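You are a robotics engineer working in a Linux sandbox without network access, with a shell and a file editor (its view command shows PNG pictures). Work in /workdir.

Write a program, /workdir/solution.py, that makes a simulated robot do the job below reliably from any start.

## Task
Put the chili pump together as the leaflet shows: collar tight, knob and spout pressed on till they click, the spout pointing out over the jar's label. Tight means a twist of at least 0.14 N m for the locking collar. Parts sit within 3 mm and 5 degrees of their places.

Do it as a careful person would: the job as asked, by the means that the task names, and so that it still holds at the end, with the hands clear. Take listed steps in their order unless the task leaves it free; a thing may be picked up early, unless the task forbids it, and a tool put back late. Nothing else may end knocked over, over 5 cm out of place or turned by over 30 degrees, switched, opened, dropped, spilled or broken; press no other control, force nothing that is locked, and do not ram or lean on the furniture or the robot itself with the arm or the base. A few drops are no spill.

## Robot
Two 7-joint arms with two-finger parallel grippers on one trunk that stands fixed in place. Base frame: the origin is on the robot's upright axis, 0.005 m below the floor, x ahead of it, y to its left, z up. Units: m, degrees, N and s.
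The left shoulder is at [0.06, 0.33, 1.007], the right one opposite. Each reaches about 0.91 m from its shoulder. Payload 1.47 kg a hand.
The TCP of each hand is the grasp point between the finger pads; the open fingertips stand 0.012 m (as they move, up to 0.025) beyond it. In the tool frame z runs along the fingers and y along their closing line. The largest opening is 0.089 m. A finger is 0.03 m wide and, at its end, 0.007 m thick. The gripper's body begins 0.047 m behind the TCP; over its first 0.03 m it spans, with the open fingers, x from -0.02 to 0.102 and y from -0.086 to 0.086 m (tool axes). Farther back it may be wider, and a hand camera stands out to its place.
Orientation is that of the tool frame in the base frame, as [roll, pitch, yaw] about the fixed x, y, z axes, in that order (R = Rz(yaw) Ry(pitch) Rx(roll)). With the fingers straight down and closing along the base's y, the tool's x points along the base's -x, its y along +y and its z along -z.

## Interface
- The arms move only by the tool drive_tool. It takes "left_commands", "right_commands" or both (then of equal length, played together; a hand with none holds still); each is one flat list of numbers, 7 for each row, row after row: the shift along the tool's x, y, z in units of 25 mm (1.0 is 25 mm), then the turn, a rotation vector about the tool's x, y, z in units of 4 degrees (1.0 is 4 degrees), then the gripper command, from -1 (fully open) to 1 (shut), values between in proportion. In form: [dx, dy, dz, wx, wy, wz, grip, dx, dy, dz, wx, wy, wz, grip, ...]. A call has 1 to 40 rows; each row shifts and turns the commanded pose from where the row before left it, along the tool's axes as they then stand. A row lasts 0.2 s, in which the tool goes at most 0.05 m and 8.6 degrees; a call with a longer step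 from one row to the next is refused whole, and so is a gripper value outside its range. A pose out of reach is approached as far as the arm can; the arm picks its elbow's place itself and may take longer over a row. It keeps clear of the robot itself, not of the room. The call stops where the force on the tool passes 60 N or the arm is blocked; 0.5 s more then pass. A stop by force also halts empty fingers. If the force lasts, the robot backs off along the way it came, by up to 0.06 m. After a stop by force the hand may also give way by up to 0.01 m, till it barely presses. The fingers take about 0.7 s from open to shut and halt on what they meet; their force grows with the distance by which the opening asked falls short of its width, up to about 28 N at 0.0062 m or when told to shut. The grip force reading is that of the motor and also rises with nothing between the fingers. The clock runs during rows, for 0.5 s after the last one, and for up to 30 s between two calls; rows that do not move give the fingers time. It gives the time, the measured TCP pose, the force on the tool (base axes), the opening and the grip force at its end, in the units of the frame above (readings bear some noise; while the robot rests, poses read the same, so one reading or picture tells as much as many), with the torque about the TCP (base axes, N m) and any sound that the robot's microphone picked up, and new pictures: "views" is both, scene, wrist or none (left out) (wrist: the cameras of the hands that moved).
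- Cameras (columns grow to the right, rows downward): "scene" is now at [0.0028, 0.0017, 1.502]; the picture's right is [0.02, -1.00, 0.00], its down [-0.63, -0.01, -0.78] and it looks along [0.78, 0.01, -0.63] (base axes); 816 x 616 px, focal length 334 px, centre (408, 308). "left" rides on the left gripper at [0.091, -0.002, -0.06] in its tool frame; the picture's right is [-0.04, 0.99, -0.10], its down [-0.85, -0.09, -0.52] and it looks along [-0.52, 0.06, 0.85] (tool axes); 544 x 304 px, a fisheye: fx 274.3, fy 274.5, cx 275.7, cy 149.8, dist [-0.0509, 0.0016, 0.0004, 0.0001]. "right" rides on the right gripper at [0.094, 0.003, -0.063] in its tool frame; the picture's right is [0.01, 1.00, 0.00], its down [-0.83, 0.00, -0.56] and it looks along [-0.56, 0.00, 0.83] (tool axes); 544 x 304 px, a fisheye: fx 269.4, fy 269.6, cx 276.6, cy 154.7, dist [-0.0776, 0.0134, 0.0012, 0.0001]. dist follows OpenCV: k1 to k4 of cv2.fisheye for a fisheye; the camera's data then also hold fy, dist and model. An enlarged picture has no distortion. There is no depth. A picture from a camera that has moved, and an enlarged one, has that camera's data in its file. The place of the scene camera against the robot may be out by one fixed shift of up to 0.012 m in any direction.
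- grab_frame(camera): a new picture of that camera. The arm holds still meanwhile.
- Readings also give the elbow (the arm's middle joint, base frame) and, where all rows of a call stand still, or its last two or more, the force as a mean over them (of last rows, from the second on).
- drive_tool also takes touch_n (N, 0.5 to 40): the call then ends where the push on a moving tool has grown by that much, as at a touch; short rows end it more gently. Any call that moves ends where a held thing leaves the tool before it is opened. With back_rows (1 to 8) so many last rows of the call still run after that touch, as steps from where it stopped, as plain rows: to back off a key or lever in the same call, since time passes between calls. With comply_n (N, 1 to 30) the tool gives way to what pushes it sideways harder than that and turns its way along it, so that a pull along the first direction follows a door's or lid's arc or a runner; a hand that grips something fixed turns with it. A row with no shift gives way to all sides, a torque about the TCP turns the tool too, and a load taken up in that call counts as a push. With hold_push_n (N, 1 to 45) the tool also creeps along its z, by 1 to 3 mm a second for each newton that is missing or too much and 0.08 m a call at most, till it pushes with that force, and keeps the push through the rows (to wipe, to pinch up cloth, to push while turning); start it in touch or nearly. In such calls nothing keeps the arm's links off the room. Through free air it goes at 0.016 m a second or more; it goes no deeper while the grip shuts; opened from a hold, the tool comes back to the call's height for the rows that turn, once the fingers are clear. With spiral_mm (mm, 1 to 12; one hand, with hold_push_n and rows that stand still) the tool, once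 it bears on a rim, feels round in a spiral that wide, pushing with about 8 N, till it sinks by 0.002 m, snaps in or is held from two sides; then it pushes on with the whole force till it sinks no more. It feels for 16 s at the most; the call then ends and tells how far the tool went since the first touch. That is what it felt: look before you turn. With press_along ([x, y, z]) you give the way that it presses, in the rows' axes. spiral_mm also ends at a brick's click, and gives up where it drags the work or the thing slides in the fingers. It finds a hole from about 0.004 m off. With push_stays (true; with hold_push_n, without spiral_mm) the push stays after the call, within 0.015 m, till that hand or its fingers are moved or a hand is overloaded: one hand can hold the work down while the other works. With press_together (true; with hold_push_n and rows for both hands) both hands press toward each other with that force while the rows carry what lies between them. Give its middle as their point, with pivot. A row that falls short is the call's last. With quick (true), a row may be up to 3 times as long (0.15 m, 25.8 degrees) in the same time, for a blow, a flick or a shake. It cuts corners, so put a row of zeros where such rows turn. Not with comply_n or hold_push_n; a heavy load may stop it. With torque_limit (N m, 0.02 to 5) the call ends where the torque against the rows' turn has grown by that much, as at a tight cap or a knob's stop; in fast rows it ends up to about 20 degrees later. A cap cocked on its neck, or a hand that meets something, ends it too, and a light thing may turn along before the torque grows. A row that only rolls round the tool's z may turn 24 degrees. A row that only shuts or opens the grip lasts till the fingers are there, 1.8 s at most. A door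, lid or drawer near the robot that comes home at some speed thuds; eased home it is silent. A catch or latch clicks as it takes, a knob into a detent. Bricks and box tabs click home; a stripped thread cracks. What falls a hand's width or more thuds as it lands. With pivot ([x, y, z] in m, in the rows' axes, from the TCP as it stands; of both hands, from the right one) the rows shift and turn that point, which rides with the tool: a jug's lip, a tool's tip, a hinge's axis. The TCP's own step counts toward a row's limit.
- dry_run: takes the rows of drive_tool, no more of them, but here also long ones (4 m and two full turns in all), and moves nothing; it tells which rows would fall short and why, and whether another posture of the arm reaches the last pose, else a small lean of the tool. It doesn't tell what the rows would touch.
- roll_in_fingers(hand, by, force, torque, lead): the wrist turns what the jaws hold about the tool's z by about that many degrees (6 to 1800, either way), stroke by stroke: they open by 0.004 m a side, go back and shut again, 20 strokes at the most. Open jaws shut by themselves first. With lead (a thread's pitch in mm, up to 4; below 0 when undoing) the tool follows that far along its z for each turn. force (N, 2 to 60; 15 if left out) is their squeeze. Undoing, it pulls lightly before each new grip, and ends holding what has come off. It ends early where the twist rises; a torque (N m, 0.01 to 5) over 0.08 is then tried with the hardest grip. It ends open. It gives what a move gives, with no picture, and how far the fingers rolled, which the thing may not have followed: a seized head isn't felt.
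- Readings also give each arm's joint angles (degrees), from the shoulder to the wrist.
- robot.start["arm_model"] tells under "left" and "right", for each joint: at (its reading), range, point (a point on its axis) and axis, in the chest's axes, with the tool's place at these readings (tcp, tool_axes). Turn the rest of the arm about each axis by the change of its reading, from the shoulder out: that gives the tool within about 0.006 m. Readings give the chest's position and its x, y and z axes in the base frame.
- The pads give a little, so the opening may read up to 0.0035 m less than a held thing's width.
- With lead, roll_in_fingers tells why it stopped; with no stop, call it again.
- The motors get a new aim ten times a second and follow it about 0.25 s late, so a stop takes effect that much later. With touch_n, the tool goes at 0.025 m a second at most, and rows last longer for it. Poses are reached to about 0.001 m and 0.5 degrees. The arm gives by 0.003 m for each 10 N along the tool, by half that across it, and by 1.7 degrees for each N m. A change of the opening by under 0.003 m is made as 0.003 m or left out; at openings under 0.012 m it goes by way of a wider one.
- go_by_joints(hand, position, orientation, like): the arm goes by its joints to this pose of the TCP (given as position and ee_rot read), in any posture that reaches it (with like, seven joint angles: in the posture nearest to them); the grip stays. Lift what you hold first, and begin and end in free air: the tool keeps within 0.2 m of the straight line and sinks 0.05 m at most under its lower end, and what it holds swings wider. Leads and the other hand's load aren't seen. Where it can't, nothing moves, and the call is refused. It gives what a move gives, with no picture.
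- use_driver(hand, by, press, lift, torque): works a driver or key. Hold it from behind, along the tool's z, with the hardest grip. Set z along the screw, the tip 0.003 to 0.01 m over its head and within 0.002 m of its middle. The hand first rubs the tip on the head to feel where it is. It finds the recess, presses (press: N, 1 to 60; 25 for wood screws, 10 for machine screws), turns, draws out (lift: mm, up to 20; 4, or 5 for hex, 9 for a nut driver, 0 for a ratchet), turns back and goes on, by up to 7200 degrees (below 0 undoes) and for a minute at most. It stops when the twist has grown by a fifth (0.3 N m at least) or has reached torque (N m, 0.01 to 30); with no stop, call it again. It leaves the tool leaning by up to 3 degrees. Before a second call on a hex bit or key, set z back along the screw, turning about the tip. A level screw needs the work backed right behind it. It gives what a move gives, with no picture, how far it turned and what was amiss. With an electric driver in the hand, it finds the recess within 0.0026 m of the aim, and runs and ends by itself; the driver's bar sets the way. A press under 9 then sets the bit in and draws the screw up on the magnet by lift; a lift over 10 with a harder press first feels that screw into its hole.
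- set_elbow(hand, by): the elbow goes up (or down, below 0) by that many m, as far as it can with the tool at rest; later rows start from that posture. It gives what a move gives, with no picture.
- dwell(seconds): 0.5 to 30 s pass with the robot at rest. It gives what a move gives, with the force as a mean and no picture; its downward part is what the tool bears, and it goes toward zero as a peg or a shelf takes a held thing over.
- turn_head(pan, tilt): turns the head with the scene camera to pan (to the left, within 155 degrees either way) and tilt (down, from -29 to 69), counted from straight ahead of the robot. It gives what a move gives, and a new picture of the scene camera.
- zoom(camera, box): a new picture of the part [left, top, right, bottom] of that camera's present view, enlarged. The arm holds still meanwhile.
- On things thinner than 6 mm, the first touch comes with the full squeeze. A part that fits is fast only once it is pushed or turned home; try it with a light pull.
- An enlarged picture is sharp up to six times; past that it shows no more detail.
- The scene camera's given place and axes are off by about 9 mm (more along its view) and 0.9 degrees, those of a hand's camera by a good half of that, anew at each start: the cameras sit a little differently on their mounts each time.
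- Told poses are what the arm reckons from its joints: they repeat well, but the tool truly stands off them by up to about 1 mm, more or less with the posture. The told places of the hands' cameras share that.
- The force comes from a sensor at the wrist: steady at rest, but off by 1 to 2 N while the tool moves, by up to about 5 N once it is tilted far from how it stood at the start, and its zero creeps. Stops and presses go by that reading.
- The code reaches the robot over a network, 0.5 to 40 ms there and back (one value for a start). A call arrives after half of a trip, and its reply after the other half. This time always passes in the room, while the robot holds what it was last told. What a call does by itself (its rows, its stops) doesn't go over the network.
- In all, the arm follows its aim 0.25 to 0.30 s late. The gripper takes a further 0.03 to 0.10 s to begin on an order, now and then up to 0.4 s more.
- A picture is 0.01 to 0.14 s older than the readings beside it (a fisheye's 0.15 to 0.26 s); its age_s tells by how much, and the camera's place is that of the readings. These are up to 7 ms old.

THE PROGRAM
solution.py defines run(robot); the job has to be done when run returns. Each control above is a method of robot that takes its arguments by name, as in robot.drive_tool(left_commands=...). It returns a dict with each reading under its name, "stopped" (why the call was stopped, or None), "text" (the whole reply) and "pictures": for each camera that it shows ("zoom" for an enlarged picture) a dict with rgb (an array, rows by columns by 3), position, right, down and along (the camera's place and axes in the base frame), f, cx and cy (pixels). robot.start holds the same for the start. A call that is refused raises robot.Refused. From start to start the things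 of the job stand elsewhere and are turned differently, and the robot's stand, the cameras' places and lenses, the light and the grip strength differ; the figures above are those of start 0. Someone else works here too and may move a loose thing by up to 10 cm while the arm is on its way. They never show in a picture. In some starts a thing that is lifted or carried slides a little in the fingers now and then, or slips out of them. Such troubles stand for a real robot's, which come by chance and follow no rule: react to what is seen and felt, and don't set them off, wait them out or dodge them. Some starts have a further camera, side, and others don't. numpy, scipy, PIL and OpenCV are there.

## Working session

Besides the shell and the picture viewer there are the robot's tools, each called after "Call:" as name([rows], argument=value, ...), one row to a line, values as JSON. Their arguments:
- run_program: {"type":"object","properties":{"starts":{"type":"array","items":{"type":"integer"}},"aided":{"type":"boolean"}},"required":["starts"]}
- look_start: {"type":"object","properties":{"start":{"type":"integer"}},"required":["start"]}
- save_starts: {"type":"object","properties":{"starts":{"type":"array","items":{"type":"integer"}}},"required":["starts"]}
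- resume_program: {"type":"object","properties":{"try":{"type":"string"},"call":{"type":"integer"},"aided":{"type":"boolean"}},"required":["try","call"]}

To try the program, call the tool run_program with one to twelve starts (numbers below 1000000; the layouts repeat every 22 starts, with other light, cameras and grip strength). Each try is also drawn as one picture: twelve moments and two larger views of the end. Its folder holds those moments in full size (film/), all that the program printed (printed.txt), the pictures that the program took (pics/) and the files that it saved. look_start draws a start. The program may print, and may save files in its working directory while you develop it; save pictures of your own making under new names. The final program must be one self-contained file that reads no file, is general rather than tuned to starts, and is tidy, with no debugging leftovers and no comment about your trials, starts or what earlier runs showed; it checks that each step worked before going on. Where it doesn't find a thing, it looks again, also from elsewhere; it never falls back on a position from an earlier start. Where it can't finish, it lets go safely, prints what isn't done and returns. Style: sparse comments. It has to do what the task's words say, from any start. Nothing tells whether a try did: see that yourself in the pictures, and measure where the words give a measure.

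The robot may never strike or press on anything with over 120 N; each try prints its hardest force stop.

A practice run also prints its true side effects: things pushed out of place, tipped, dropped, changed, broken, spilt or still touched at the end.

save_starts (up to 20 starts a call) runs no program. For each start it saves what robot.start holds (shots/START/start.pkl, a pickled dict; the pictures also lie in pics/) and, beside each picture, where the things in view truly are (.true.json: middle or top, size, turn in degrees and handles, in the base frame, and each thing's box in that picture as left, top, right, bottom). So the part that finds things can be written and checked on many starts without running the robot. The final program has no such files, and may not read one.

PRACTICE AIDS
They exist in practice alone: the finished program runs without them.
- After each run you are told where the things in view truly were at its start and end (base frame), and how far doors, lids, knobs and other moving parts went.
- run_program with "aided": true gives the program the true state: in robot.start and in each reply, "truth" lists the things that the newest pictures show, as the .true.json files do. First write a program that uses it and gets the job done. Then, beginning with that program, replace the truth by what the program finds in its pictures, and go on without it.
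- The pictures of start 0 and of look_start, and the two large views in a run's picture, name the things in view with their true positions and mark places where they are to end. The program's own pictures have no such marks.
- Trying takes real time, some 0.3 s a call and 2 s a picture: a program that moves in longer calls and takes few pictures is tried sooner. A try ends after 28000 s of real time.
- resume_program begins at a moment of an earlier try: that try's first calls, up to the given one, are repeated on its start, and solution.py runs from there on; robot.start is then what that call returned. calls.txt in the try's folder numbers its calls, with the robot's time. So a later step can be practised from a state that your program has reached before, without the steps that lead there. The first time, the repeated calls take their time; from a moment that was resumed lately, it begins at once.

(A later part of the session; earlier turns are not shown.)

```bash
cd /workdir; cat src/c_fit* src/d_search* src/f_world*
```

```text
# ---------------------------------------------------------------- fitting shapes to pictures

class View:
    """A picture without distortion. Views from one stand share a camera, whose pose may be refined."""

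    def __init__(self, picture, camera):
        self.rgb = np.ascontiguousarray(picture['rgb'])
        self.f = picture['f']
        self.centre = np.array([picture['cx'], picture['cy']]) - 0.5
        self.size = np.array(self.rgb.shape[1::-1])
        self.camera = camera
        self.screens = []  # the robot's own parts that may be in the way
        self.marks = []  # things whose place is known for sure
        self.blurs = {}

    def blurred(self, sigma):
        if sigma not in self.blurs:
            self.blurs[sigma] = cv2.GaussianBlur(np.sqrt(self.rgb.astype(np.float32) + 10) * 22, (0, 0), sigma)
        return self.blurs[sigma]

    def project(self, points):
        p = (np.asarray(points) - self.camera.at) @ self.camera.pose[:3, :3]
        depth = np.maximum(p[..., 2], 1e-4)
        return p[..., :2] / depth[..., None] * self.f + self.centre, depth

    def rays(self, pixels):
        flat = (np.asarray(pixels) - self.centre) / self.f
        return np.concatenate([flat, np.ones_like(flat[..., :1])], -1) @ self.camera.pose[:3, :3].T

    def on_level(self, pixels, z):
        rays = self.rays(pixels)
        return self.camera.at + rays * ((z - self.camera.at[2]) / np.minimum(rays[..., 2], -1e-3))[..., None]

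    def holds(self, pixels, margin=3):
        return ((pixels > margin) & (pixels < self.size - 1 - margin)).all(-1)

    def sample(self, image, pixels):
        count = pixels.size // 2
        maps = np.resize(pixels.astype(np.float32), (count // 256 + 1, 256, 2))
        got = cv2.remap(image, maps, None, cv2.INTER_LINEAR, borderMode=cv2.BORDER_REPLICATE)
        return got.reshape(-1, *image.shape[2:])[:count].reshape(pixels.shape[:-1] + image.shape[2:])

    def visible(self, points, things):
        points = points[self.holds(self.project(points)[0])]
        for thing in [*things, *self.screens]:
            points = points[~thing.hides(points, self.camera.at, -0.0002)]
        return points

    def trace(self, thing, others=()):
        """The thing's visible edge points: their numbers, places, pixels, picture normals and depths."""
        eye = apply(inv(thing.pose), self.camera.at)
        local = thing.shape.outline(eye)
        points = thing.point(local)
        pixels, depth = self.project(points)
        along = self.project(points + 1e-4 * thing.shape.edges[:, 3:6] @ thing.pose[:3, :3].T)[0] - pixels
        keep = np.flatnonzero(self.holds(pixels) & (norm(along) > 0.25e-4 * self.f / depth))
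        keep = keep[~thing.shape.hides(local[keep], eye, -0.0003)]
        for other in [*others, *self.screens]:
            if other.name != thing.name and len(keep):
                keep = keep[~other.hides(points[keep], self.camera.at, -0.0002)]
        return keep, points[keep], pixels[keep], unit(along[keep])[:, ::-1] * [1, -1], depth[keep]

    def edges_near(self, pixels, normals, reach):
        """The four strongest edges that cross each normal within reach: offsets (pixels) and strengths."""
        step = 1 if reach < 16 else 2 if reach < 48 else 4
        ticks = np.arange(-int(reach / step) - 3, int(reach / step) + 4) * step
        along = normals[:, None, None, ::-1] * [1, -1] * (np.arange(-2, 3) * 1.5 * step)[:, None, None]
        grid = pixels[:, None, None] + along + normals[:, None, None] * ticks[:, None]
        strip = self.sample(self.blurred(0.7 * step), grid)
        across = norm(strip[:, :, 2:].mean(1) - strip[:, :, :-2].mean(1))
        askew = norm(strip[:, 3:, 1:-1].mean(1) - strip[:, :2, 1:-1].mean(1)) / 2.25
        left, mid, right = across[:, :-2], across[:, 1:-1], across[:, 2:]
        strength = mid ** 2 / (mid ** 2 + 8 ** 2) * (1 + mid / (mid + 60)) / 1.5
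        strength *= (mid > left) & (mid >= right) & (mid > 3)
        strength *= np.exp(-(askew[:, 1:-1] / (0.45 * mid + 0.5)) ** 2)
        place = ticks[2:-2] + step * 0.5 * (right - left) / np.maximum(2 * mid - left - right, 1e-6)
        best = np.argsort(-strength, axis=1)[:, :4]
        strength = np.take_along_axis(strength, best, 1)
        return np.take_along_axis(place, best, 1) * (strength > 0), strength

    def support(self, thing, others=()):
        """How many edge points of the thing should show, and how many of them do."""
        _, _, pixels, normals, depth = self.trace(thing, others)
        if not len(pixels):
            return np.zeros(2)
        tolerance = 0.8 + 0.0004 * self.f / np.median(depth)
        place, strength = self.edges_near(pixels, normals, tolerance + 2)
        return np.array([len(pixels), np.minimum((strength * (np.abs(place) < tolerance)).max(1) / 0.35, 1).sum()])


def agreement(thing, views, others=()):
    expected, met = sum(view.support(thing, others) for view in views)
    return met / (expected + 8)


def fit(things, views, reaches=(0.008, 0.004, 0.002, 0.001), others=()):
    """Moves things and cameras, as far as their doubts allow, till the outlines lie on the pictures' edges."""
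    free = list(things) + list({id(view.camera): view.camera for view in views}.values())
    column = {id(item): 6 * k for k, item in enumerate(free)}
    priors = [item.pose for item in free]
    stiffness = block_diag(*[item.stiffness() for item in free])
    for reach in reaches:
        rows = []
        for view, thing in [(view, thing) for view in views for thing in [*things, *view.marks]]:
            _, points, pixels, normals, depth = view.trace(thing, [*things, *others])
            if len(points) < 6:
                continue
            scale = view.f / np.median(depth)
            place, strength = view.edges_near(pixels, normals, reach * scale + 1.5)
            slant = ((pixels - view.centre) * normals).sum(1) / view.f
            slope = np.c_[normals, -slant] @ view.camera.pose[:3, :3].T * (view.f / depth)[:, None]
            jacobian = np.zeros((len(points), 6 * len(free)))
            for item, sign in ((thing, 1), (view.camera, -1)):
                if id(item) in column:
                    k = column[id(item)]
                    jacobian[:, k:k + 6] = sign * np.c_[slope, np.cross(points - item.at, slope)]
            rows.append((jacobian, place, strength, np.full(len(points), scale)))
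        if not rows:
            return
        jacobian, place, strength, scale = (np.concatenate(part) for part in zip(*rows))
        drift = np.concatenate([offset(item.pose, prior) for item, prior in zip(free, priors)])
        step = np.zeros_like(drift)
        for share in (0.7, 0.7, 0.5, 0.5, 0.35, 0.35, 0.25, 0.25):
            width = (reach * scale + 1.5) * share
            likely = strength * np.exp(-0.5 * ((place - (jacobian @ step)[:, None]) / width[:, None]) ** 2)
            total = likely.sum(1)
            target = (likely * place).sum(1) / (total + 1e-9)
            weight = total / (total + 0.25) / (2 * width) ** 2
            step = np.linalg.solve(jacobian.T @ (jacobian * weight[:, None]) + stiffness,
                                   jacobian.T @ (weight * target) - stiffness @ drift)
        for k, item in enumerate(free):
            item.pose = nudged(item.pose, step[6 * k:6 * k + 6])


# ---------------------------------------------------------------- searching pictures

def edge_maps(view, spread):
    """For eight directions, stacked: how near each pixel is to an edge of that direction."""
    image = view.blurred(max(0.8, round(spread / 4, 1)))
    dx, dy = cv2.Sobel(image, -1, 1, 0), cv2.Sobel(image, -1, 0, 1)
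    xx, yy, xy = (dx * dx).sum(-1), (dy * dy).sum(-1), (dx * dy).sum(-1)
    size, direction = np.sqrt(xx + yy), 0.5 * np.arctan2(2 * xy, xx - yy)
    floor = max(2.5 * np.percentile(size, 35), 8)
    thin = cv2.Canny(dx.astype(np.int16), dy.astype(np.int16), 0.5 * floor, floor, L2gradient=True) > 0
    strength = thin * size ** 2 / (size ** 2 + floor ** 2)
    maps = []
    for k in range(8):
        near = (strength * (np.abs(np.cos(direction - k * np.pi / 8)) > 0.945)).astype(np.float32)
        for i in range(int(np.ceil(spread))):
            near = np.maximum(near, cv2.dilate(near, None) * np.float32(1 - 0.6 / spread))
        maps.append(near)
    return np.vstack([np.pad((maps[k] - 0.4 * maps[k - 4])[1:-1, 1:-1], 1) for k in range(8)])


def match(view, maps, thing, moves):
    """How well the thing's outline meets edges after each of these shifts."""
    if len(moves) > 20000:
        return np.concatenate([match(view, maps, thing, half) for half in np.array_split(moves, 2)])
    _, points, _, normals, _ = view.trace(thing)
    if len(points) < 12:
        return np.zeros(len(moves))
    some = slice(None, None, 1 + len(points) // 110)
    layer = np.round(np.arctan2(normals[some, 1], normals[some, 0]) / np.pi * 8) % 8 * view.size[1]
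    axes = view.camera.pose[:3, :3] * [view.f, view.f, 1]
    x, y, z = (np.add.outer(a, b, dtype=np.float32)
               for a, b in zip((moves @ axes).T, ((points[some] - view.camera.at) @ axes).T))
    rows = np.clip(y / z + np.float32(view.centre[1]), 0, int(view.size[1]) - 1) + layer.astype(np.float32)
    return cv2.remap(maps, x / z + np.float32(view.centre[0]), rows, cv2.INTER_NEAREST).mean(1)


def best_shift(pairs, span, step):
    """The one shift that best lays each thing's outline on the edges in its view."""
    moves = np.array(list(itertools.product(np.arange(-span, span + step / 2, step), repeat=3)))
    total = 0
    for view, thing in pairs:
        spread = np.clip(1.5 * step * view.f / norm(thing.at - view.camera.at), 2, 20)
        total += match(view, edge_maps(view, spread), thing, moves)
    return moves[np.argmax(total)]


def resting(shape, T):
    """The turned shape with its middle over the origin and its lowest point at height zero."""
    return shift(*-apply(T, shape.middle)[:2], -apply(T, shape.points)[:, 2].min()) @ T


def search_step(shape):
    return 0.002 + 0.035 * shape.radius


def search(view, name, tilts, spots, count=8):
    """The likeliest poses of a thing that rests at one of the spots, tilted in one of these ways."""
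    if not len(spots):
        return []
    shape, step = SHAPES[name], search_step(SHAPES[name])
    scale = view.f / np.median(view.project(spots)[1])
    maps = edge_maps(view, np.clip(1.1 * step * scale, 2, 14))
    busy = cv2.blur(maps.reshape(8, -1, view.size[0]).max(0), (int(1.5 * shape.radius * scale) + 1,) * 2)
    spots = spots[view.sample(busy, view.project(spots + 0.4 * shape.radius * UP)[0]) > 0.15]
    groups = np.unique(np.floor(spots[:, :2] * scale / view.f / 0.2), axis=0, return_inverse=True)[1].ravel()
    found = []
    for tilt in tilts:
        is_round = name in ROUND and abs(tilt[2, 2]) > 0.99
        turns = 1 if is_round else 2 * round(0.55 * np.pi * shape.radius / step)
        for yaw in np.linspace(0, 360, turns, endpoint=False)[:turns // 2 if name == 'jar' else None]:
            stance = resting(shape, turn('z', yaw) @ tilt)
            for near in (spots[groups == group] for group in np.unique(groups)):
                scores = match(view, maps, Thing(name, shape, shift(*near.mean(0)) @ stance), near - near.mean(0))
                for _ in range(4 if is_round else 1):
                    best = scores.argmax()
                    found.append((scores[best], shift(*near[best]) @ stance))
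                    scores = scores * (norm(near - near[best]) > 0.012)
    kept = []
    for score, T in sorted(found, key=lambda item: -item[0])[:40 * count]:
        if len(kept) < count and score > 0.1 and all(gap(name, T, other) > 3 * step for other in kept):
            kept.append(T)
    return kept


def gap(name, A, B):
    """How far the ends of a thing lie apart in two poses."""
    ends = np.array([(0, 0, 1), (0, 0, -1)] + ([] if name in ROUND else [(0, 1, 0), (0, -1, 0)]))
    ends = SHAPES[name].middle * (UP if name in ROUND else 1) + 0.8 * SHAPES[name].radius * ends
    return norm(apply(A, ends) - apply(B, ends)).max()


def colours(view, white):
    """Masks of the blue, the red and the dark pixels."""
    r, g, b = (cv2.blur(view.rgb, (3, 3)) / white + 0.05).transpose(2, 0, 1)
    blue, red = b > 1.4 * r, r > 1.7 * g
    return {'blue': blue, 'red': red, 'dark': (np.maximum(r, b) < 0.75) & ~red}


# ---------------------------------------------------------------- what is where

class Trouble(Exception):
    pass


class NoWay(Trouble):
    pass


def make(name, T):
    return Thing(name, SHAPES[name], T)


def inside(outline, points):
    """How far points lie inside a convex outline, seen from above."""
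    return -(points[..., :2] @ outline[:, :2].T + outline[:, 2]).max(-1)


class World:
    def __init__(self):
        self.things = {}
        self.fitted = []  # the parts that sit in their places
        self.table, self.walls = None, np.array([(0, 1, -0.53), (0, -1, -0.53)])

    @property
    def level(self):
        return self.things['board'].at[2] if 'board' in self.things else 0

    def set_table(self, corners):
        """Every edge of the table but the front one may have a wall along it."""
        self.table = ConvexHull(corners).equations
        self.walls = self.table[self.table[:, 2] < 0]

    def besides(self, *names):
        return [thing for thing in self.things.values() if thing.name not in names]

    def tall(self, *names):
        return [thing for thing in self.besides(*names) if thing.middle[2] + thing.shape.radius > self.level + 0.13]

    def seat(self, name):
        return self.things['jar' if name == 'body' else 'body'].pose @ SEATS[name]

    def reseat(self):
        """The jar and the fitted parts go by where the body was seen."""
        for name in self.fitted[1:]:
            self.things[name] = make(name, self.seat(name))
        if self.fitted:
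            self.things['jar'] = make('jar', self.things['body'].pose @ inv(SEATS['body']))

    def misfit(self, name):
        """How the part stands against its place: sideways, too high, tilted, turned."""
        T = inv(self.seat(name)) @ self.things[name].pose
        probe = UP * (PLATE_UNDER if name == 'body' else 0.005)
        away = apply(T, probe) - probe
        return norm(away[:2]), away[2], angle(T[:3, 2], UP), 0 if name in ROUND else heading(T[:3, 0])

    def entered(self, name):
        sideways, high, tilt, yaw = self.misfit(name)
        if name == 'body':
            return sideways < 0.02 and -0.006 < high < 0.03 and abs(yaw) < 30
        return sideways < 0.006 and -0.006 < high < ENTRY[name] - 0.003 and tilt < 20

    def rise(self, name):
        """How far above its place a part has to be brought before it is lowered."""
        return self.misfit(name)[1] + 0.004 if self.entered(name) else ENTRY[name] + 0.016

    def clearance(self, points, things):
        flat = points.reshape(-1, 3)
        free = np.minimum(np.minimum(flat[:, 2] - self.level, inside(self.walls, flat)), 0.05)
        for thing in things:
            near = norm(flat - thing.middle) < thing.shape.radius + 0.05
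            free[near] = np.minimum(free[near], thing.distance(flat[near]))
        return free.reshape(points.shape[:-1])

    def hand_clearance(self, tools, points, things):
        margin = np.clip((-points[:, 2] - 0.02) / 6, 0, 0.015)
        return (self.clearance(apply(tools, points), things) - margin).min(-1)

    def forearm_clear(self, arm, tools, things):
        elbow, wrist = arm.posture(tools)[:2]
        points = np.vstack([wrist + share * (elbow - wrist) - 0.03 * UP for share in (0, 0.15, 0.3, 0.45)])
        clear = inside(self.walls, points) > ARM_RADIUS + 0.01
        for thing in things:
            near = norm(points - thing.middle) < thing.shape.radius + 0.055
            clear[near] &= thing.distance(points[near]) > 0.055
        return clear.reshape(4, -1).all(0)

    def ground(self, centre, radius, step):
        """A grid of spots on the table and on the board."""
        ticks = np.arange(-radius, radius, step)
        spots = np.stack(np.meshgrid(centre[0] + ticks, centre[1] + ticks, [self.level]), -1).reshape(-1, 3)
        spots = spots[inside(self.table, spots) > -0.02]
        spots[:, 2] += BOARD_TOP * (self.past_board(spots) < 0)
        return spots

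    def rest_on_table(self, name):
        """A part that lies on the table or the board tells their height better than a look from afar."""
        part, board = self.things[name], self.things['board']
        points = part.point(part.shape.points)
        high = (points[:, 2] - self.level - BOARD_TOP * (self.past_board(points) < -0.004)).min()
        if abs(high) < 0.007:
            board.pose = shift(z=high) @ board.pose

    def past_board(self, spots):
        return (np.abs(apply(inv(self.things['board'].pose), spots)[:, :2]) - BOARD_HALF).max(1)

    def free_spots(self, name):
        """Flat spots with room for a part, and how much room is to spare at each."""
        footprint = {'body': 0.06, 'spout': 0.052}.get(name, 0.024)
        spots = self.ground(self.things['board'].at, 0.5, 0.015)
        room = np.minimum(inside(self.table, spots) - 0.03, 3 * (np.abs(self.past_board(spots)) - footprint) + footprint)
        for thing, height in itertools.product(self.besides(name, 'board'), (0.01, 0.11)):
            room = np.minimum(room, thing.distance(spots + height * UP) - 0.035 * (name == 'body'))
        for radius, _, x, y in BOARD_PEGS:
            room = np.minimum(room, norm(spots - self.things['board'].point((x, y, BOARD_TOP))) - radius)
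        room -= footprint
        return spots[room > 0.015], room[room > 0.015]

    def handy_spots(self, name, arms):
        """A few free spots near both arms, with a cost for being crowded or close to the table's edge."""
        spots, room = self.free_spots(name)
        distances = np.array([norm((spots - arm.shoulder)[:, :2]) for arm in arms])
        crowding = 3 * np.maximum(0.045 - room, 0) + np.maximum(0.16 - inside(self.table, spots), 0)
        wish, chosen = 0.6 * distances.max(0) + 0.4 * distances.min(0) + crowding, []
        while len(chosen) < 8 and np.isfinite(wish).any():
            chosen.append(wish.argmin())
            wish[norm(spots - spots[chosen[-1]]) < 0.07] = np.inf
        return spots[chosen], 10 * crowding[chosen]
```

```bash
cd /workdir; cat src/e_arm* src/g_plan*
```

```text
# ---------------------------------------------------------------- arms

OPEN = 0.089
ARM_RADIUS = 0.09
REST = np.array([0.28, 0, 0.14])  # where an idle hand waits, from its shoulder
DOWN = turn('x', 180)


class Gripper:
    """The gripper at one opening. Its housing is to keep more distance from things than its fingers."""

    def __init__(self, width):
        self.shape, half, tip = Shape(1), width / 2, fingertip(width)
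        for s in (-1, 1):
            self.shape.block((-0.015, 0.015), (s * half, s * (half + 0.007)), (tip - 0.045, tip))
            self.shape.block((-0.009, 0.009), (s * half, s * (half + 0.014)), (tip - 0.045, tip - 0.009))
        fingers = self.shape.skin(0.0076)
        for s in (-1, 1):
            self.shape.block((-0.017, 0.017), (s * (half + 0.004), s * (half + 0.028)), (-0.05, tip - 0.042))
        self.shape.block((-0.012, 0.012), (-half - 0.042, half + 0.042), (-0.085, -0.045))
        self.shape.block((-0.024, 0.024), (-0.055, 0.055), (-0.08, -0.047))
        self.shape.block((-0.06, 0.038), (-0.052, 0.052), (-0.15, -0.078))
        self.shape.rod((0, 0, -0.15), (0, 0, -0.29), 0.046, False)
        self.screen = copy.copy(self.shape)
        self.shape.block((0.078, 0.114), (-0.022, 0.022), (-0.088, -0.048))
        self.shape.rod((0.095, 0, -0.085), (0.04, 0, -0.135), 0.015, False)
        housing = self.shape.skin(0.022)
        self.points = np.vstack([fingers, housing[housing[:, 2] < tip - 0.0455]])
        self.corners = self.shape.skin(0.15)


@functools.lru_cache(None)
def gripper(millimetres):
    return Gripper(millimetres / 1000)


class Arm:
    """What an arm can reach with its elbow up, reckoned from the robot's own model of it."""

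    def __init__(self, name, start):
        model = start['arm_model'][name]
        chest = pose(np.transpose(start['chest axes']), start['chest position'])
        points, axes = np.array(model['point']), unit(model['axis'])
        along = unit(model['tcp'] - points[6])
        self.name, self.shoulder = name, apply(chest, points[1])
        self.chest, self.points, self.axes = chest, points, axes
        self.angles, self.ranges = np.array(model['at']), np.array(model['range'])
        self.twists = [shift(*p) @ np.pad(np.cross(np.eye(3), a), (0, 1)) @ shift(*-p) for p, a in zip(points, axes)]
        self.tcp = pose(np.transpose(model['tool_axes']), model['tcp'])
        self.upper, self.fore = norm(points[3] - points[1]), norm(points[4] - points[3])
        self.length, self.crank = (model['tcp'] - points[4]) @ along, norm(np.cross(points[6] - points[4], along))
        self.kink = np.arcsin(norm(np.cross(axes[4], unit(points[4] - points[3]))))
        self.roll_sign = np.sign(axes[6] @ along)
        side = np.sign(self.shoulder[1])
        self.rest = shift(*self.shoulder + REST) @ turn('z', side * 140) @ DOWN

    def posture(self, tools):
        """For tool poses: elbow, wrist, stretch (1 is straight), and the last three joints' angles."""
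        along = tools[..., :3, 2]
        hub = tools[..., :3, 3] - self.length * along - self.shoulder
        forearm = unit(hub) - 0.4 * UP
        for _ in range(4):
            outward = unit(forearm - along * (forearm * along).sum(-1, keepdims=True))
            wrist = hub - self.crank * outward
            span, line, level = norm(wrist)[..., None], unit(wrist), unit(np.cross(UP, wrist))
            rise = np.cross(line, level)
            part = np.clip((span ** 2 + self.upper ** 2 - self.fore ** 2) / (2 * span), -self.upper, self.upper)
            height = np.sqrt(self.upper ** 2 - part ** 2)
            dip = np.arctan2(height, span - part) + self.kink
            forearm = line * np.cos(dip) - rise * np.sin(dip)
        roll = np.degrees(np.arctan2(-(tools[..., :3, 1] * outward).sum(-1), (tools[..., :3, 0] * outward).sum(-1)))
        return (self.shoulder + line * part + rise * height, self.shoulder + wrist, span[..., 0] / (self.upper + self.fore),
                angle(np.cross(forearm, along), level), angle(forearm, along), roll)

    def room(self, tools):
        """How far the back of the hand keeps from the arm's own foot."""
        hub = tools[..., :3, 3] - self.length * tools[..., :3, 2] - self.shoulder
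        return norm(np.maximum(hub, [-np.inf, -np.inf, 0])) - 0.185

    def strain(self, tools, slack=0):
        """A cost for each tool pose, infinite where it is out of reach. Slack (0 to 1) uses up the margins."""
        _, _, stretch, twist, bend, roll = self.posture(tools)
        room = self.room(tools)
        excesses = [(stretch - 0.92) / 0.07, (0.12 - room) / 0.05, twist / 150, (twist - 125) / 25, (35 - bend) / 25,
                    (roll / 190) ** 2, angle(tools[..., :3, 2], -UP) / 55]
        fine = ((room > 0.025 * (1 - slack)) & (stretch < 0.982 + 0.012 * slack)
                & (bend > 12 - 5 * slack) & (bend < 135 + 10 * slack) & (np.abs(roll) < 157 + 11 * slack))
        return np.where(fine, (np.maximum(excesses, 0) ** 2).sum(0), np.inf)

    def leeway(self, angles):
        """How far the joints are from the nearest end of a range."""
        return np.minimum(angles - self.ranges[:, 0], self.ranges[:, 1] - angles).min(-1)

    def chain(self, angles):
        """For rows of joint angles: the arm's spine, its Jacobian and the tool's pose."""
        frames = [np.tile(self.chest, (len(angles), 1, 1))]
        for twist, change in zip(self.twists, np.radians(angles - self.angles).T[..., None, None]):
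            frames.append(frames[-1] @ (np.eye(4) + np.sin(change) * twist + (1 - np.cos(change)) * twist @ twist))
        joints = np.stack([apply(T, [point])[:, 0] for T, point in zip(frames, self.points)], 1)
        axes = np.stack([T[:, :3, :3] @ axis for T, axis in zip(frames, self.axes)], 1)
        tools, spine = frames[-1] @ self.tcp, joints[:, [1, 2, 3, 4, 4, 6]]
        spine[:, [1, 3]] += (axes * (axes * (joints[:, [3]] - joints)).sum(-1, keepdims=True))[:, [2, 4]]
        return spine, np.dstack([np.cross(axes, tools[:, None, :3, 3] - joints), axes]).transpose(0, 2, 1), tools

    def follow(self, angles, tool):
        """The joint angles after a small move of the tool: the robot changes them as little as it can."""
        _, jacobians, tools = self.chain(angles)
        errors = np.c_[tool[:3, 3] - tools[:, :3, 3], rotvec(tool[:3, :3] @ inv(tools[:, :3, :3]))]
        return angles + np.degrees(np.linalg.pinv(jacobians, 0.003) @ errors[..., None])[..., 0]

    def swings(self, angles, count=5):
        """Joint angles with the elbow swung round step by step, to either side, while the tool stays."""
        _, jacobians, (tool,) = self.chain(angles[None])
        steps, ways = [np.array([angles, angles])], np.linalg.svd(jacobians)[2][:, -1] * [[1], [-1]]
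        for _ in range(count):
            idle = np.linalg.svd(self.chain(steps[-1])[1])[2][:, -1]
            ways = idle * np.sign((idle * ways).sum(1, keepdims=True))
            steps.append(self.follow(self.follow(steps[-1] + 20 * ways, tool), tool))
        return np.array(steps)

    def links(self, angles):
        """The upper arm and the forearm at these joint angles."""
        spine, shape = self.chain(angles[None])[0][0], Shape(1)
        for a, b, radius in zip(spine, spine[1:], (0.09, 0.07, 0.07, 0.07)):
            shape.rod(a + 0.05 * unit(a - b), b + 0.05 * unit(b - a), radius, False)
        return Thing(self.name + ' arm', shape, np.eye(4))


# ---------------------------------------------------------------- choosing grasps and ways

SPARE = 0.012  # the fingers open this much wider than a part
STANDOFF, LIFT = 0.06, 0.035


class Grasps:
    """Tool poses in a part's frame, with the width that each grips and a cost."""

    def __init__(self, rows):
        self.poses, self.widths, self.costs = (np.array(column) for column in zip(*rows))

    def __getitem__(self, kept):
        return Grasps(zip(self.poses[kept], self.widths[kept], self.costs[kept]))

    def cheapest(self, cost, count):
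        """So many of the cheapest grasps for each direction of the hand."""
        directions = np.unique(self.poses[:, :3, :3].round(3) + 0, axis=0, return_inverse=True)[1].ravel()
        order = np.argsort(cost)[:max(1, np.isfinite(cost).sum())]
        return self[np.concatenate([order[directions[order] == k][:count] for k in np.unique(directions)])]

    def free(self):
        return Grasps(zip(self.poses, self.widths, 0 * self.costs))


def pinches(handle, width, half_length, depths, azimuths, extra=lambda azimuth: 0):
    """The ways to pinch a cylinder that lies along the handle's z."""
    line = np.outer(np.linspace(-half_length, half_length, 15), UP)
    for tilt, aside, depth in itertools.product(range(-140, 141, 10), (-0.008, -0.004, 0, 0.004, 0.008), depths):
        pad = turn('y', tilt) @ DOWN @ shift(aside, 0, depth)
        x, _, z = apply(inv(pad), line).T
        covered = np.mean((np.abs(x) < 0.0135) & (z < -0.001) & (z > -0.04))
        cost = 3 * (1 - covered) ** 2 + 15 * abs(aside) + 0.3 * (1 - depth / max(depths))
        for azimuth in azimuths:
            yield handle @ turn('z', azimuth) @ pad @ shift(z=-fingertip(width)), width, cost + extra(azimuth)


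def opened(width):
    return gripper(round((width + SPARE) * 1000))


@functools.lru_cache(None)
def grasps_of(name):
    shallow = (0.003, 0.0055, 0.008)
    if name == 'body':  # it swings in the fingers unless they close along its long side
        rows = pinches(shift(0, BARREL_Y, 0.143), 0.032, 0.019, (0.012, 0.02), range(0, 360, 20),
                       lambda azimuth: 7 * abs(np.sin(np.radians(azimuth))))
    elif name == 'spout':
        tube = pose(rotation(swing(UP, SPOUT_PATH[6] - SPOUT_PATH[5])), SPOUT_PATH[5:7].mean(0))
        rows = [*pinches(shift(z=0.012), 0.022, 0.008, (0.001, *shallow), np.add.outer((0, 180), (-30, -15, 0, 15, 30, 90)).ravel()),
                *pinches(tube, 0.010, 0.012, (0.003,), (-9, 9, 171, 189), lambda azimuth: 3)]
    else:
        height, width, half_length, depths = {'plunger': (0.088, 0.008, 0.012, (0.004, 0.008, 0.014)),
                                              'collar': (0.011, 0.044, 0.008, shallow),
                                              'knob': (0.011, 0.036, 0.007, shallow)}[name]
        rows = pinches(shift(z=height), width, half_length, depths, [0])
    return Grasps([row for row in rows if SHAPES[name].distance(apply(row[0], opened(row[1]).points)).min() > 0.003])


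def twins(name, T):
    """The poses that look the same as this one."""
    if name not in ROUND:
        return T[None]
    start = heading(T[2]) if abs(T[2, 2]) < 0.9 else 0
    return T @ spins(start + np.arange(0, 360, 15))


class Options:
    """Tool poses and costs: a row for each pose of a part, a column for each grasp. The costs are hopeful till checked."""

    def __init__(self, tools, cost, widths):
        self.tools, self.cost, self.widths = tools, cost, widths
        self.checked = np.zeros(cost.shape, bool)

    def joined(self, other):
        return Options(np.vstack([self.tools, other.tools]), np.vstack([self.cost, other.cost]), self.widths)


class Choice:
    def __init__(self, cost=np.inf, arm=None, tools=(), width=None, slack=0):
        self.cost, self.arm, self.tools, self.width, self.slack = cost, arm, tools, width, slack


def best_of(choices, complaint):
    best = min(choices, key=lambda choice: choice.cost)
    if not best.arm:
        raise Trouble(complaint)
    return best


class Planner:
    def __init__(self, world, arms):
        self.world, self.arms, self.chance = world, arms, np.random.default_rng(0)
        self.tried = []  # tool poses already used on this part: a second try is better made another way

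    def options(self, arm, name, poses, grasps, rise=LIFT, extra=0, slack=0):
        """Grasps of a part in several poses, with room to rise from there. Slack uses up the margins."""
        tools = poses[:, None] @ grasps.poses
        cost = np.where(tools[..., 2, 2] < -0.25 + 0.15 * slack, grasps.costs + np.reshape(extra, (-1, 1)), np.inf)
        for move, ease, weight in ((lambda T: T, 0, 0.6), (lambda T: shift(z=rise) @ T, 0.2, 0.4), (backed, 0.4, 0.01)):
            left = np.isfinite(cost)
            cost[left] += weight * arm.strain(move(tools[left]), ease + 0.5 * slack)
        cost[left] += np.where(self.world.forearm_clear(arm, tools[left], self.world.tall(name)), 0, np.inf)
        for tool in self.tried:
            cost[left] += (norm(tools[left][:, :3] - tool[:3]).max(1) < 0.35) * (norm(tools[left][:, :3, 3] - tool[:3, 3]) < 0.015)
        for width in np.unique(grasps.widths):
            left = np.isfinite(cost) & (grasps.widths == width)
            free = self.world.hand_clearance(closing(tools[left], width), opened(width).corners, self.world.besides(name))
            cost[left] += np.where(free > 0.001 - 0.004 * slack, np.maximum(1 - free / 0.004, 0) ** 2, np.inf)
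        return Options(tools, cost, grasps.widths)

    def tightness(self, name, tool, width, slack=0):
        """A cost for how close the opened hand comes to things on its way in."""
        way = np.array([backed(tool, distance) for distance in (0, 0.012, 0.03, STANDOFF)])
        free = self.world.hand_clearance(way, opened(width).points, self.world.besides(name))
        if free.min() < 0.001 - 0.004 * slack:
            return np.inf
        return 1.5 * max(1 - free[1:].min() / 0.01, 0) ** 2 + 2 * max(1 - free[0] / 0.0025, 0)

    def choose(self, arm, name, *stages, slack=0):
        """The grasp that is cheapest over all the stages, with its tool pose in each. Only the leaders are checked."""
        for _ in range(300):
            totals = sum(stage.cost.min(0) for stage in stages)
            leaders = [column for column in np.argsort(totals)[:6] if np.isfinite(totals[column])]
            cells = [(stage, (stage.cost[:, column].argmin(), column)) for column in leaders for stage in stages]
            if not leaders:
                break
            if all(stage.checked[cell] for stage, cell in cells[:len(stages)]):
                tools = [stage.tools[cell] for stage, cell in cells[:len(stages)]]
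                return Choice(totals[leaders[0]], arm, tools, stages[0].widths[leaders[0]], slack)
            for stage, cell in cells:
                if not stage.checked[cell]:
                    stage.cost[cell] += self.tightness(name, stage.tools[cell], stage.widths[cell[1]], slack)
                    stage.checked[cell] = True
        return Choice()

    def at_pump(self, arm, name, grasps, slack=0):
        return self.options(arm, name, twins(name, self.world.seat(name)), grasps, self.world.rise(name), 0, slack)

    def settled(self, name, options):
        """The options' costs, after a check of them all."""
        for width in np.unique(options.widths):
            left = np.isfinite(options.cost) & (options.widths == width)
            free = [self.world.hand_clearance(some, opened(width).points, self.world.besides(name))
                    for some in np.array_split(options.tools[left], 1 + left.sum() // 300)]
            options.cost[left] += np.where(np.concatenate(free) > 0.0015, 0, np.inf)
        return options.cost

    def stopovers(self, name):
        """Poses in which the part may be let go on the table, and what it costs to bring it from there to the pump."""
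        shape, grasps = SHAPES[name], grasps_of(name)
        spots, crowding = self.world.handy_spots(name, self.arms)
        places = np.array([shift(*spot) @ spins(range(0, 360, 15)) for spot in spots])
        if name == 'spout':  # stood on its tube a little past upright, it tips over to its other side
            stands = {side * 99: {side * 99: 0, side * 160: 2, side * 169: 3} for side in (1, -1)}
        elif name in ROUND and self.world.things[name].pose[2, 2] < 0.7:
            stands = {a: {a + tip: abs(a) / 30 + abs(tip) / 5 for tip in (0, -9, 9)} for a in (0, 90, -90)}
        else:
            stands = {0: {0: 0}}
        stances = np.array([resting(shape, turn('y', a)) for a in stands])
        low = np.array([apply(stances @ closing(grasp, width), opened(width).corners)[..., 2].min(1).max()
                        for grasp, width in zip(grasps.poses, grasps.widths)])
        useless = np.isinf(np.min([self.at_pump(arm, name, grasps).cost for arm in self.arms], axis=(0, 1)))
        grasps = grasps.cheapest(np.where(low > 0.002, grasps.costs + useless, np.inf), 2)
        poses = (places @ stances[:, None, None]).reshape(-1, 4, 4)
        looks = poses[:, :3, 2 * (name in ROUND):].reshape(len(poses), -1)
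        alike = norm(looks[:, None] - looks) < 0.002
        releases = [(k, resting(shape, turn('y', a)), extra) for k, stand in enumerate(stands.values()) for a, extra in stand.items()]
        stops = shift(z=0.003) @ np.array([places @ T for _, T, _ in releases]).reshape(-1, 4, 4)
        picks = [self.settled(name, self.options(arm, name, poses, grasps)) for arm in self.arms]
        drops = [self.options(arm, name, stops, grasps.free()).cost for arm in self.arms]
        ends = [self.settled(name, self.at_pump(arm, name, grasps.free())).min(0) for arm in self.arms]
        for _ in range(4):
            onward = np.min([pick + end for pick, end in zip(picks, ends)], axis=(0, 2))
            onward = np.where(alike, onward, np.inf).min(1).reshape(len(stands), *places.shape[:2])
            onward = np.minimum(onward + 2, (onward + np.roll(onward, 1, -1) + np.roll(onward, -1, -1)) / 3)
            costs = np.ravel([onward[k] + 1.5 + extra + (1 + extra) * crowding[:, None] for k, _, extra in releases])
            ends = [np.minimum(end, (drop + costs[:, None]).min(0)) for end, drop in zip(ends, drops)]
        return stops[np.isfinite(costs)], costs[np.isfinite(costs)]

    def route(self, name, holds, picks, slack=0):
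        """The best way to the pump with one of these grasps or, if that is awkward, to a stopover."""
        ends = {arm: self.at_pump(arm, name, grasps, slack) for arm, grasps in holds.items()}
        choices = [self.choose(arm, name, *picks[arm], ends[arm], slack=slack) for arm in holds]
        if min(choice.cost for choice in choices) > (9 if name == 'spout' else 4) + 4 * slack:
            poses, costs = self.stopovers(name)
            for arm, grasps in holds.items():
                stops = ends[arm].joined(self.options(arm, name, poses, grasps, LIFT, costs, slack))
                choices.append(self.choose(arm, name, *picks[arm], stops, slack=slack))
        return min(choices, key=lambda choice: choice.cost)

    def pick(self, name, slack=0):
        """How to take a part so that it can be brought on its way; if need be, with less margin."""
        self.world.rest_on_table(name)
        part, grasps, holds, picks = self.world.things[name], grasps_of(name), {}, {}
        for arm in self.arms:
            cost = self.options(arm, name, twins(name, part.pose), grasps, slack=slack).cost.min(0)
            if name == 'body':
                cost += arm.strain(lifted(part) @ grasps.poses, slack)
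            kept = grasps.cheapest(cost, 8)
            holds[arm], picks[arm] = kept.free(), [self.options(arm, name, twins(name, part.pose), kept, slack=slack)]
        choice = self.route(name, holds, picks, slack)
        return self.pick(name, slack + 0.5) if not choice.arm and slack < 1 else best_of([choice], f'no hand can take the {name}')

    def place(self, load):
        """The tool pose at which to set the held part down, and whether that is on the pump."""
        grasp = turn('z', -90 - heading(load.grasp[:3, 1])) @ load.grasp if load.name in ROUND else load.grasp
        choice = self.route(load.name, {load.arm: Grasps([(grasp, load.width, 0)])}, {load.arm: []}, 1)
        tool, = best_of([choice], f'the {load.name} cannot be brought to the pump').tools
        return tool, norm((tool @ inv(load.grasp) - self.world.seat(load.name))[:3, 3]) < 0.001

    def lay_aside(self, load):
        """The tool pose at which to lay the held part on a free spot nearby."""
        spots, _ = self.world.free_spots(load.name)
        spots = spots[np.argsort(norm(spots - self.world.things[load.name].at))[:60:6]]
        poses = np.array([shift(*spot) @ resting(SHAPES[load.name], spin @ tilt)
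                          for spot in spots for tilt in rests(load.name, True) for spin in spins(range(0, 360, 20))])
        options = self.options(load.arm, load.name, poses, Grasps([(load.grasp, load.width, 0)]), slack=1)
        return best_of([self.choose(load.arm, load.name, options, slack=1)], f'there is no room for the {load.name}').tools[0]

    def elbow_room(self, arm, angles, tools):
        """Postures to pass through first, so that the arm then follows the tools within its ranges and clear of the walls."""
        track = [arm.swings(angles).reshape(-1, 7)]
        for tool in tools[::2]:
            track.append(arm.follow(track[-1], tool))
        spines = arm.chain(np.vstack(track))[0].reshape(len(track), -1, 2, 6, 3)
        track = np.reshape(track, (len(track), -1, 2, 7))
        rooms, leeways = inside(self.world.walls, spines).min(-1) - ARM_RADIUS, arm.leeway(track)
        fine = (rooms > min(rooms[0, 0, 0] - 0.003, 0)) & (leeways > min(leeways[0, 0, 0] - 0.5, 1))
        possible = np.logical_and.accumulate(fine[0] & (leeways[0] >= min(leeways[0, 0, 0], 7))) & fine.all(0)
        excesses = [norm(spines[-1, :, :, 2] - arm.posture(tools[-1])[0]) / 0.14, np.abs(track[-1, :, :, 2]) / 60, (15 - leeways[-1]) / 6]
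        cost = (0.3 * np.arange(len(possible))[:, None] + (np.maximum(excesses, 0) ** 2).sum(0)
                + (np.maximum(0.05 - rooms, 0) ** 2).mean(0) / 0.02 ** 2)
        steps, side = np.unravel_index(np.where(possible, cost, np.inf).argmin(), cost.shape)
        return track[0, 1:steps + 1, side] if possible.any() else None

    def routes(self, arm, a, b, laden):
        """Key coordinates from a to b, the best first. A load is carried low; an empty hand keeps well over things."""
        low, span = min(a[2], b[2]), norm((b - a)[:2])
        wanted = 0.04 if laden else max(min(max(a[2], b[2]), self.world.level + 0.3) - low, 0)
        share, spin, found = abs((b[2] > a[2]) - min(0.15 / (span + 1e-6), 0.5)), wrap(b[6] - a[6]), []
        for lap, lift, hop, pull, lean, sag in itertools.product((0, 1), (wanted, 0, 0.08, 0.13, 0.2, 0.28), (0, 0.035, 0.09),
                                                                 (0, 0.06, 0.13, 0.22), (1, 0), {False, laden}):
            keys = np.array([a, a, b, b])
            keys[2:, 6] = a[6] + spin - 360 * lap * np.sign(spin)
            outward = keys[1:3, :2] - arm.shoulder[:2]
            keys[1:3, :2] -= pull * unit(outward) * (norm(outward)[:, None] > 0.4)
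            keys[1:3, 2] = np.maximum(keys[1:3, 2] + hop, low + lift)
            keys[1:3, 3:6] *= lean
            keys = np.insert(keys, 2, keys[1] + share * (keys[2] - keys[1]), 0)
            keys[2, 2] = keys[1:4, 2].min() if sag else keys[2, 2]
            height = (keys[2, 2] if laden else keys[1:4, 2].min()) - low
            detour = (2 + 4 * laden) * pull + 0.36 * lap + 0.2 * (1 - lean) + 1.2 * abs(height - wanted)
            found.append((norm(np.diff(keys[:, :3], axis=0)).sum() + detour, keys))
        return [keys for _, keys in sorted(found, key=lambda route: route[0])]

    def way(self, arm, angles, start, goal, points, things, upright, laden):
        """Postures to begin with, and tool poses from start to goal that keep the points, which ride with the tool, clear."""
        world = self.world
        ends = world.hand_clearance(np.array([start, goal]), points, things) - 0.003
        routes = self.routes(arm, coordinates(start, upright), coordinates(goal, upright), laden)
        for care, keys in itertools.product((1, 0.4), routes):
            tools = traced(keys, upright)
            fine = np.isfinite(arm.strain(tools, 1)) & world.forearm_clear(arm, tools, things)
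            first = fine.argmax()
            if first < 30 / care and fine[first:].all() and arm.posture(tools[first])[5] * arm.roll_sign * angles[6] > -120 ** 2:
                some = tools[::3]
                wanted = np.min([end + 0.15 * care * norm(some[:, :3, 3] - T[:3, 3]) for end, T in zip(ends, (start, goal))], 0)
                if all((world.hand_clearance(some[k::4], points, things) > np.minimum(wanted[k::4], 0.022 * care)).all() for k in range(4)):
                    postures = self.elbow_room(arm, angles, tools)
                    if postures is not None:
                        return postures, tools
        raise NoWay('there is no clear way')

    def way_back(self, arm, angles, home, points, things):
        """Postures that lead a cornered arm, by its joints, back to where it rested."""
        world = self.world
        shares = np.linspace(0, 1, 3 * int(np.abs(home - angles).max() / 15) + 7)[:, None]
        for spread in np.linspace(0, 45, 400):
            track = angles + shares * (home - angles) + np.sin(np.pi * shares) * self.chance.normal(0, spread, 7)
            spines, _, tools = arm.chain(track)
            rooms = np.c_[world.hand_clearance(tools, points, things), inside(world.walls, spines).min(1) - ARM_RADIUS,
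                          world.clearance(spines[:, 2:] - 0.05 * UP, things).min(1), arm.leeway(track) / 200, arm.room(tools),
                          np.c_[spines[:, 4:, 0], tools[:, 0, 3]].min(1) - arm.shoulder[0] - 0.08]
            if (rooms > np.minimum(rooms[[0, -1]].min(0) - 0.002, 0.03)).all():
                return track[3::3]
        raise NoWay('there is no way back')


def backed(tools, distance=STANDOFF):
    return tools @ shift(z=-distance)


def closing(tools, width):
    """Where the opened hand would reach as far as the fingertips do once they are closed on the part."""
    return tools @ shift(z=fingertip(width) - fingertip(width + SPARE))


def lifted(part):
    """The part's pose when just picked up. The body is also stood upright, about its lowest point."""
    if part.name != 'body':
        return shift(z=LIFT) @ part.pose
    points = part.point(part.shape.points)
    low = points[points[:, 2] < points[:, 2].min() + 0.004].mean(0)
    T = shift(*low) @ pose(rotation(swing(part.pose[:3, 2], UP))) @ shift(*-low) @ part.pose
    return shift(z=LIFT + points[:, 2].min() - apply(T, part.shape.points)[:, 2].min()) @ T


def coordinates(tool, upright):
    """Place, lean and spin of a tool pose; upright is the tool's turn when there is neither lean nor spin."""
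    R = tool[:3, :3] @ upright[:3, :3].T
    lean = swing(UP, R[:, 2])
    return np.r_[tool[:3, 3], lean, heading(rotation(-lean) @ R[:, 0])]


def traced(keys, upright):
    """Tool poses along the key coordinates, about 5 mm or 1.5 degrees apart."""
    rows = [keys[0]]
    for a, b in zip(keys, keys[1:]):
        change = b - a
        steps = max(norm(change[:3]) / 0.005, (np.degrees(norm(change[3:6])) + abs(change[6])) / 1.5)
        rows += list(np.linspace(a, b, int(np.ceil(steps)) + 1)[1:])
    rows = np.array(rows)
    tools = spins(rows[:, 6]) @ upright
    tools[:, :3, :3], tools[:, :3, 3] = rotation(rows[:, 3:6]) @ tools[:, :3, :3], rows[:, :3]
    return tools
```

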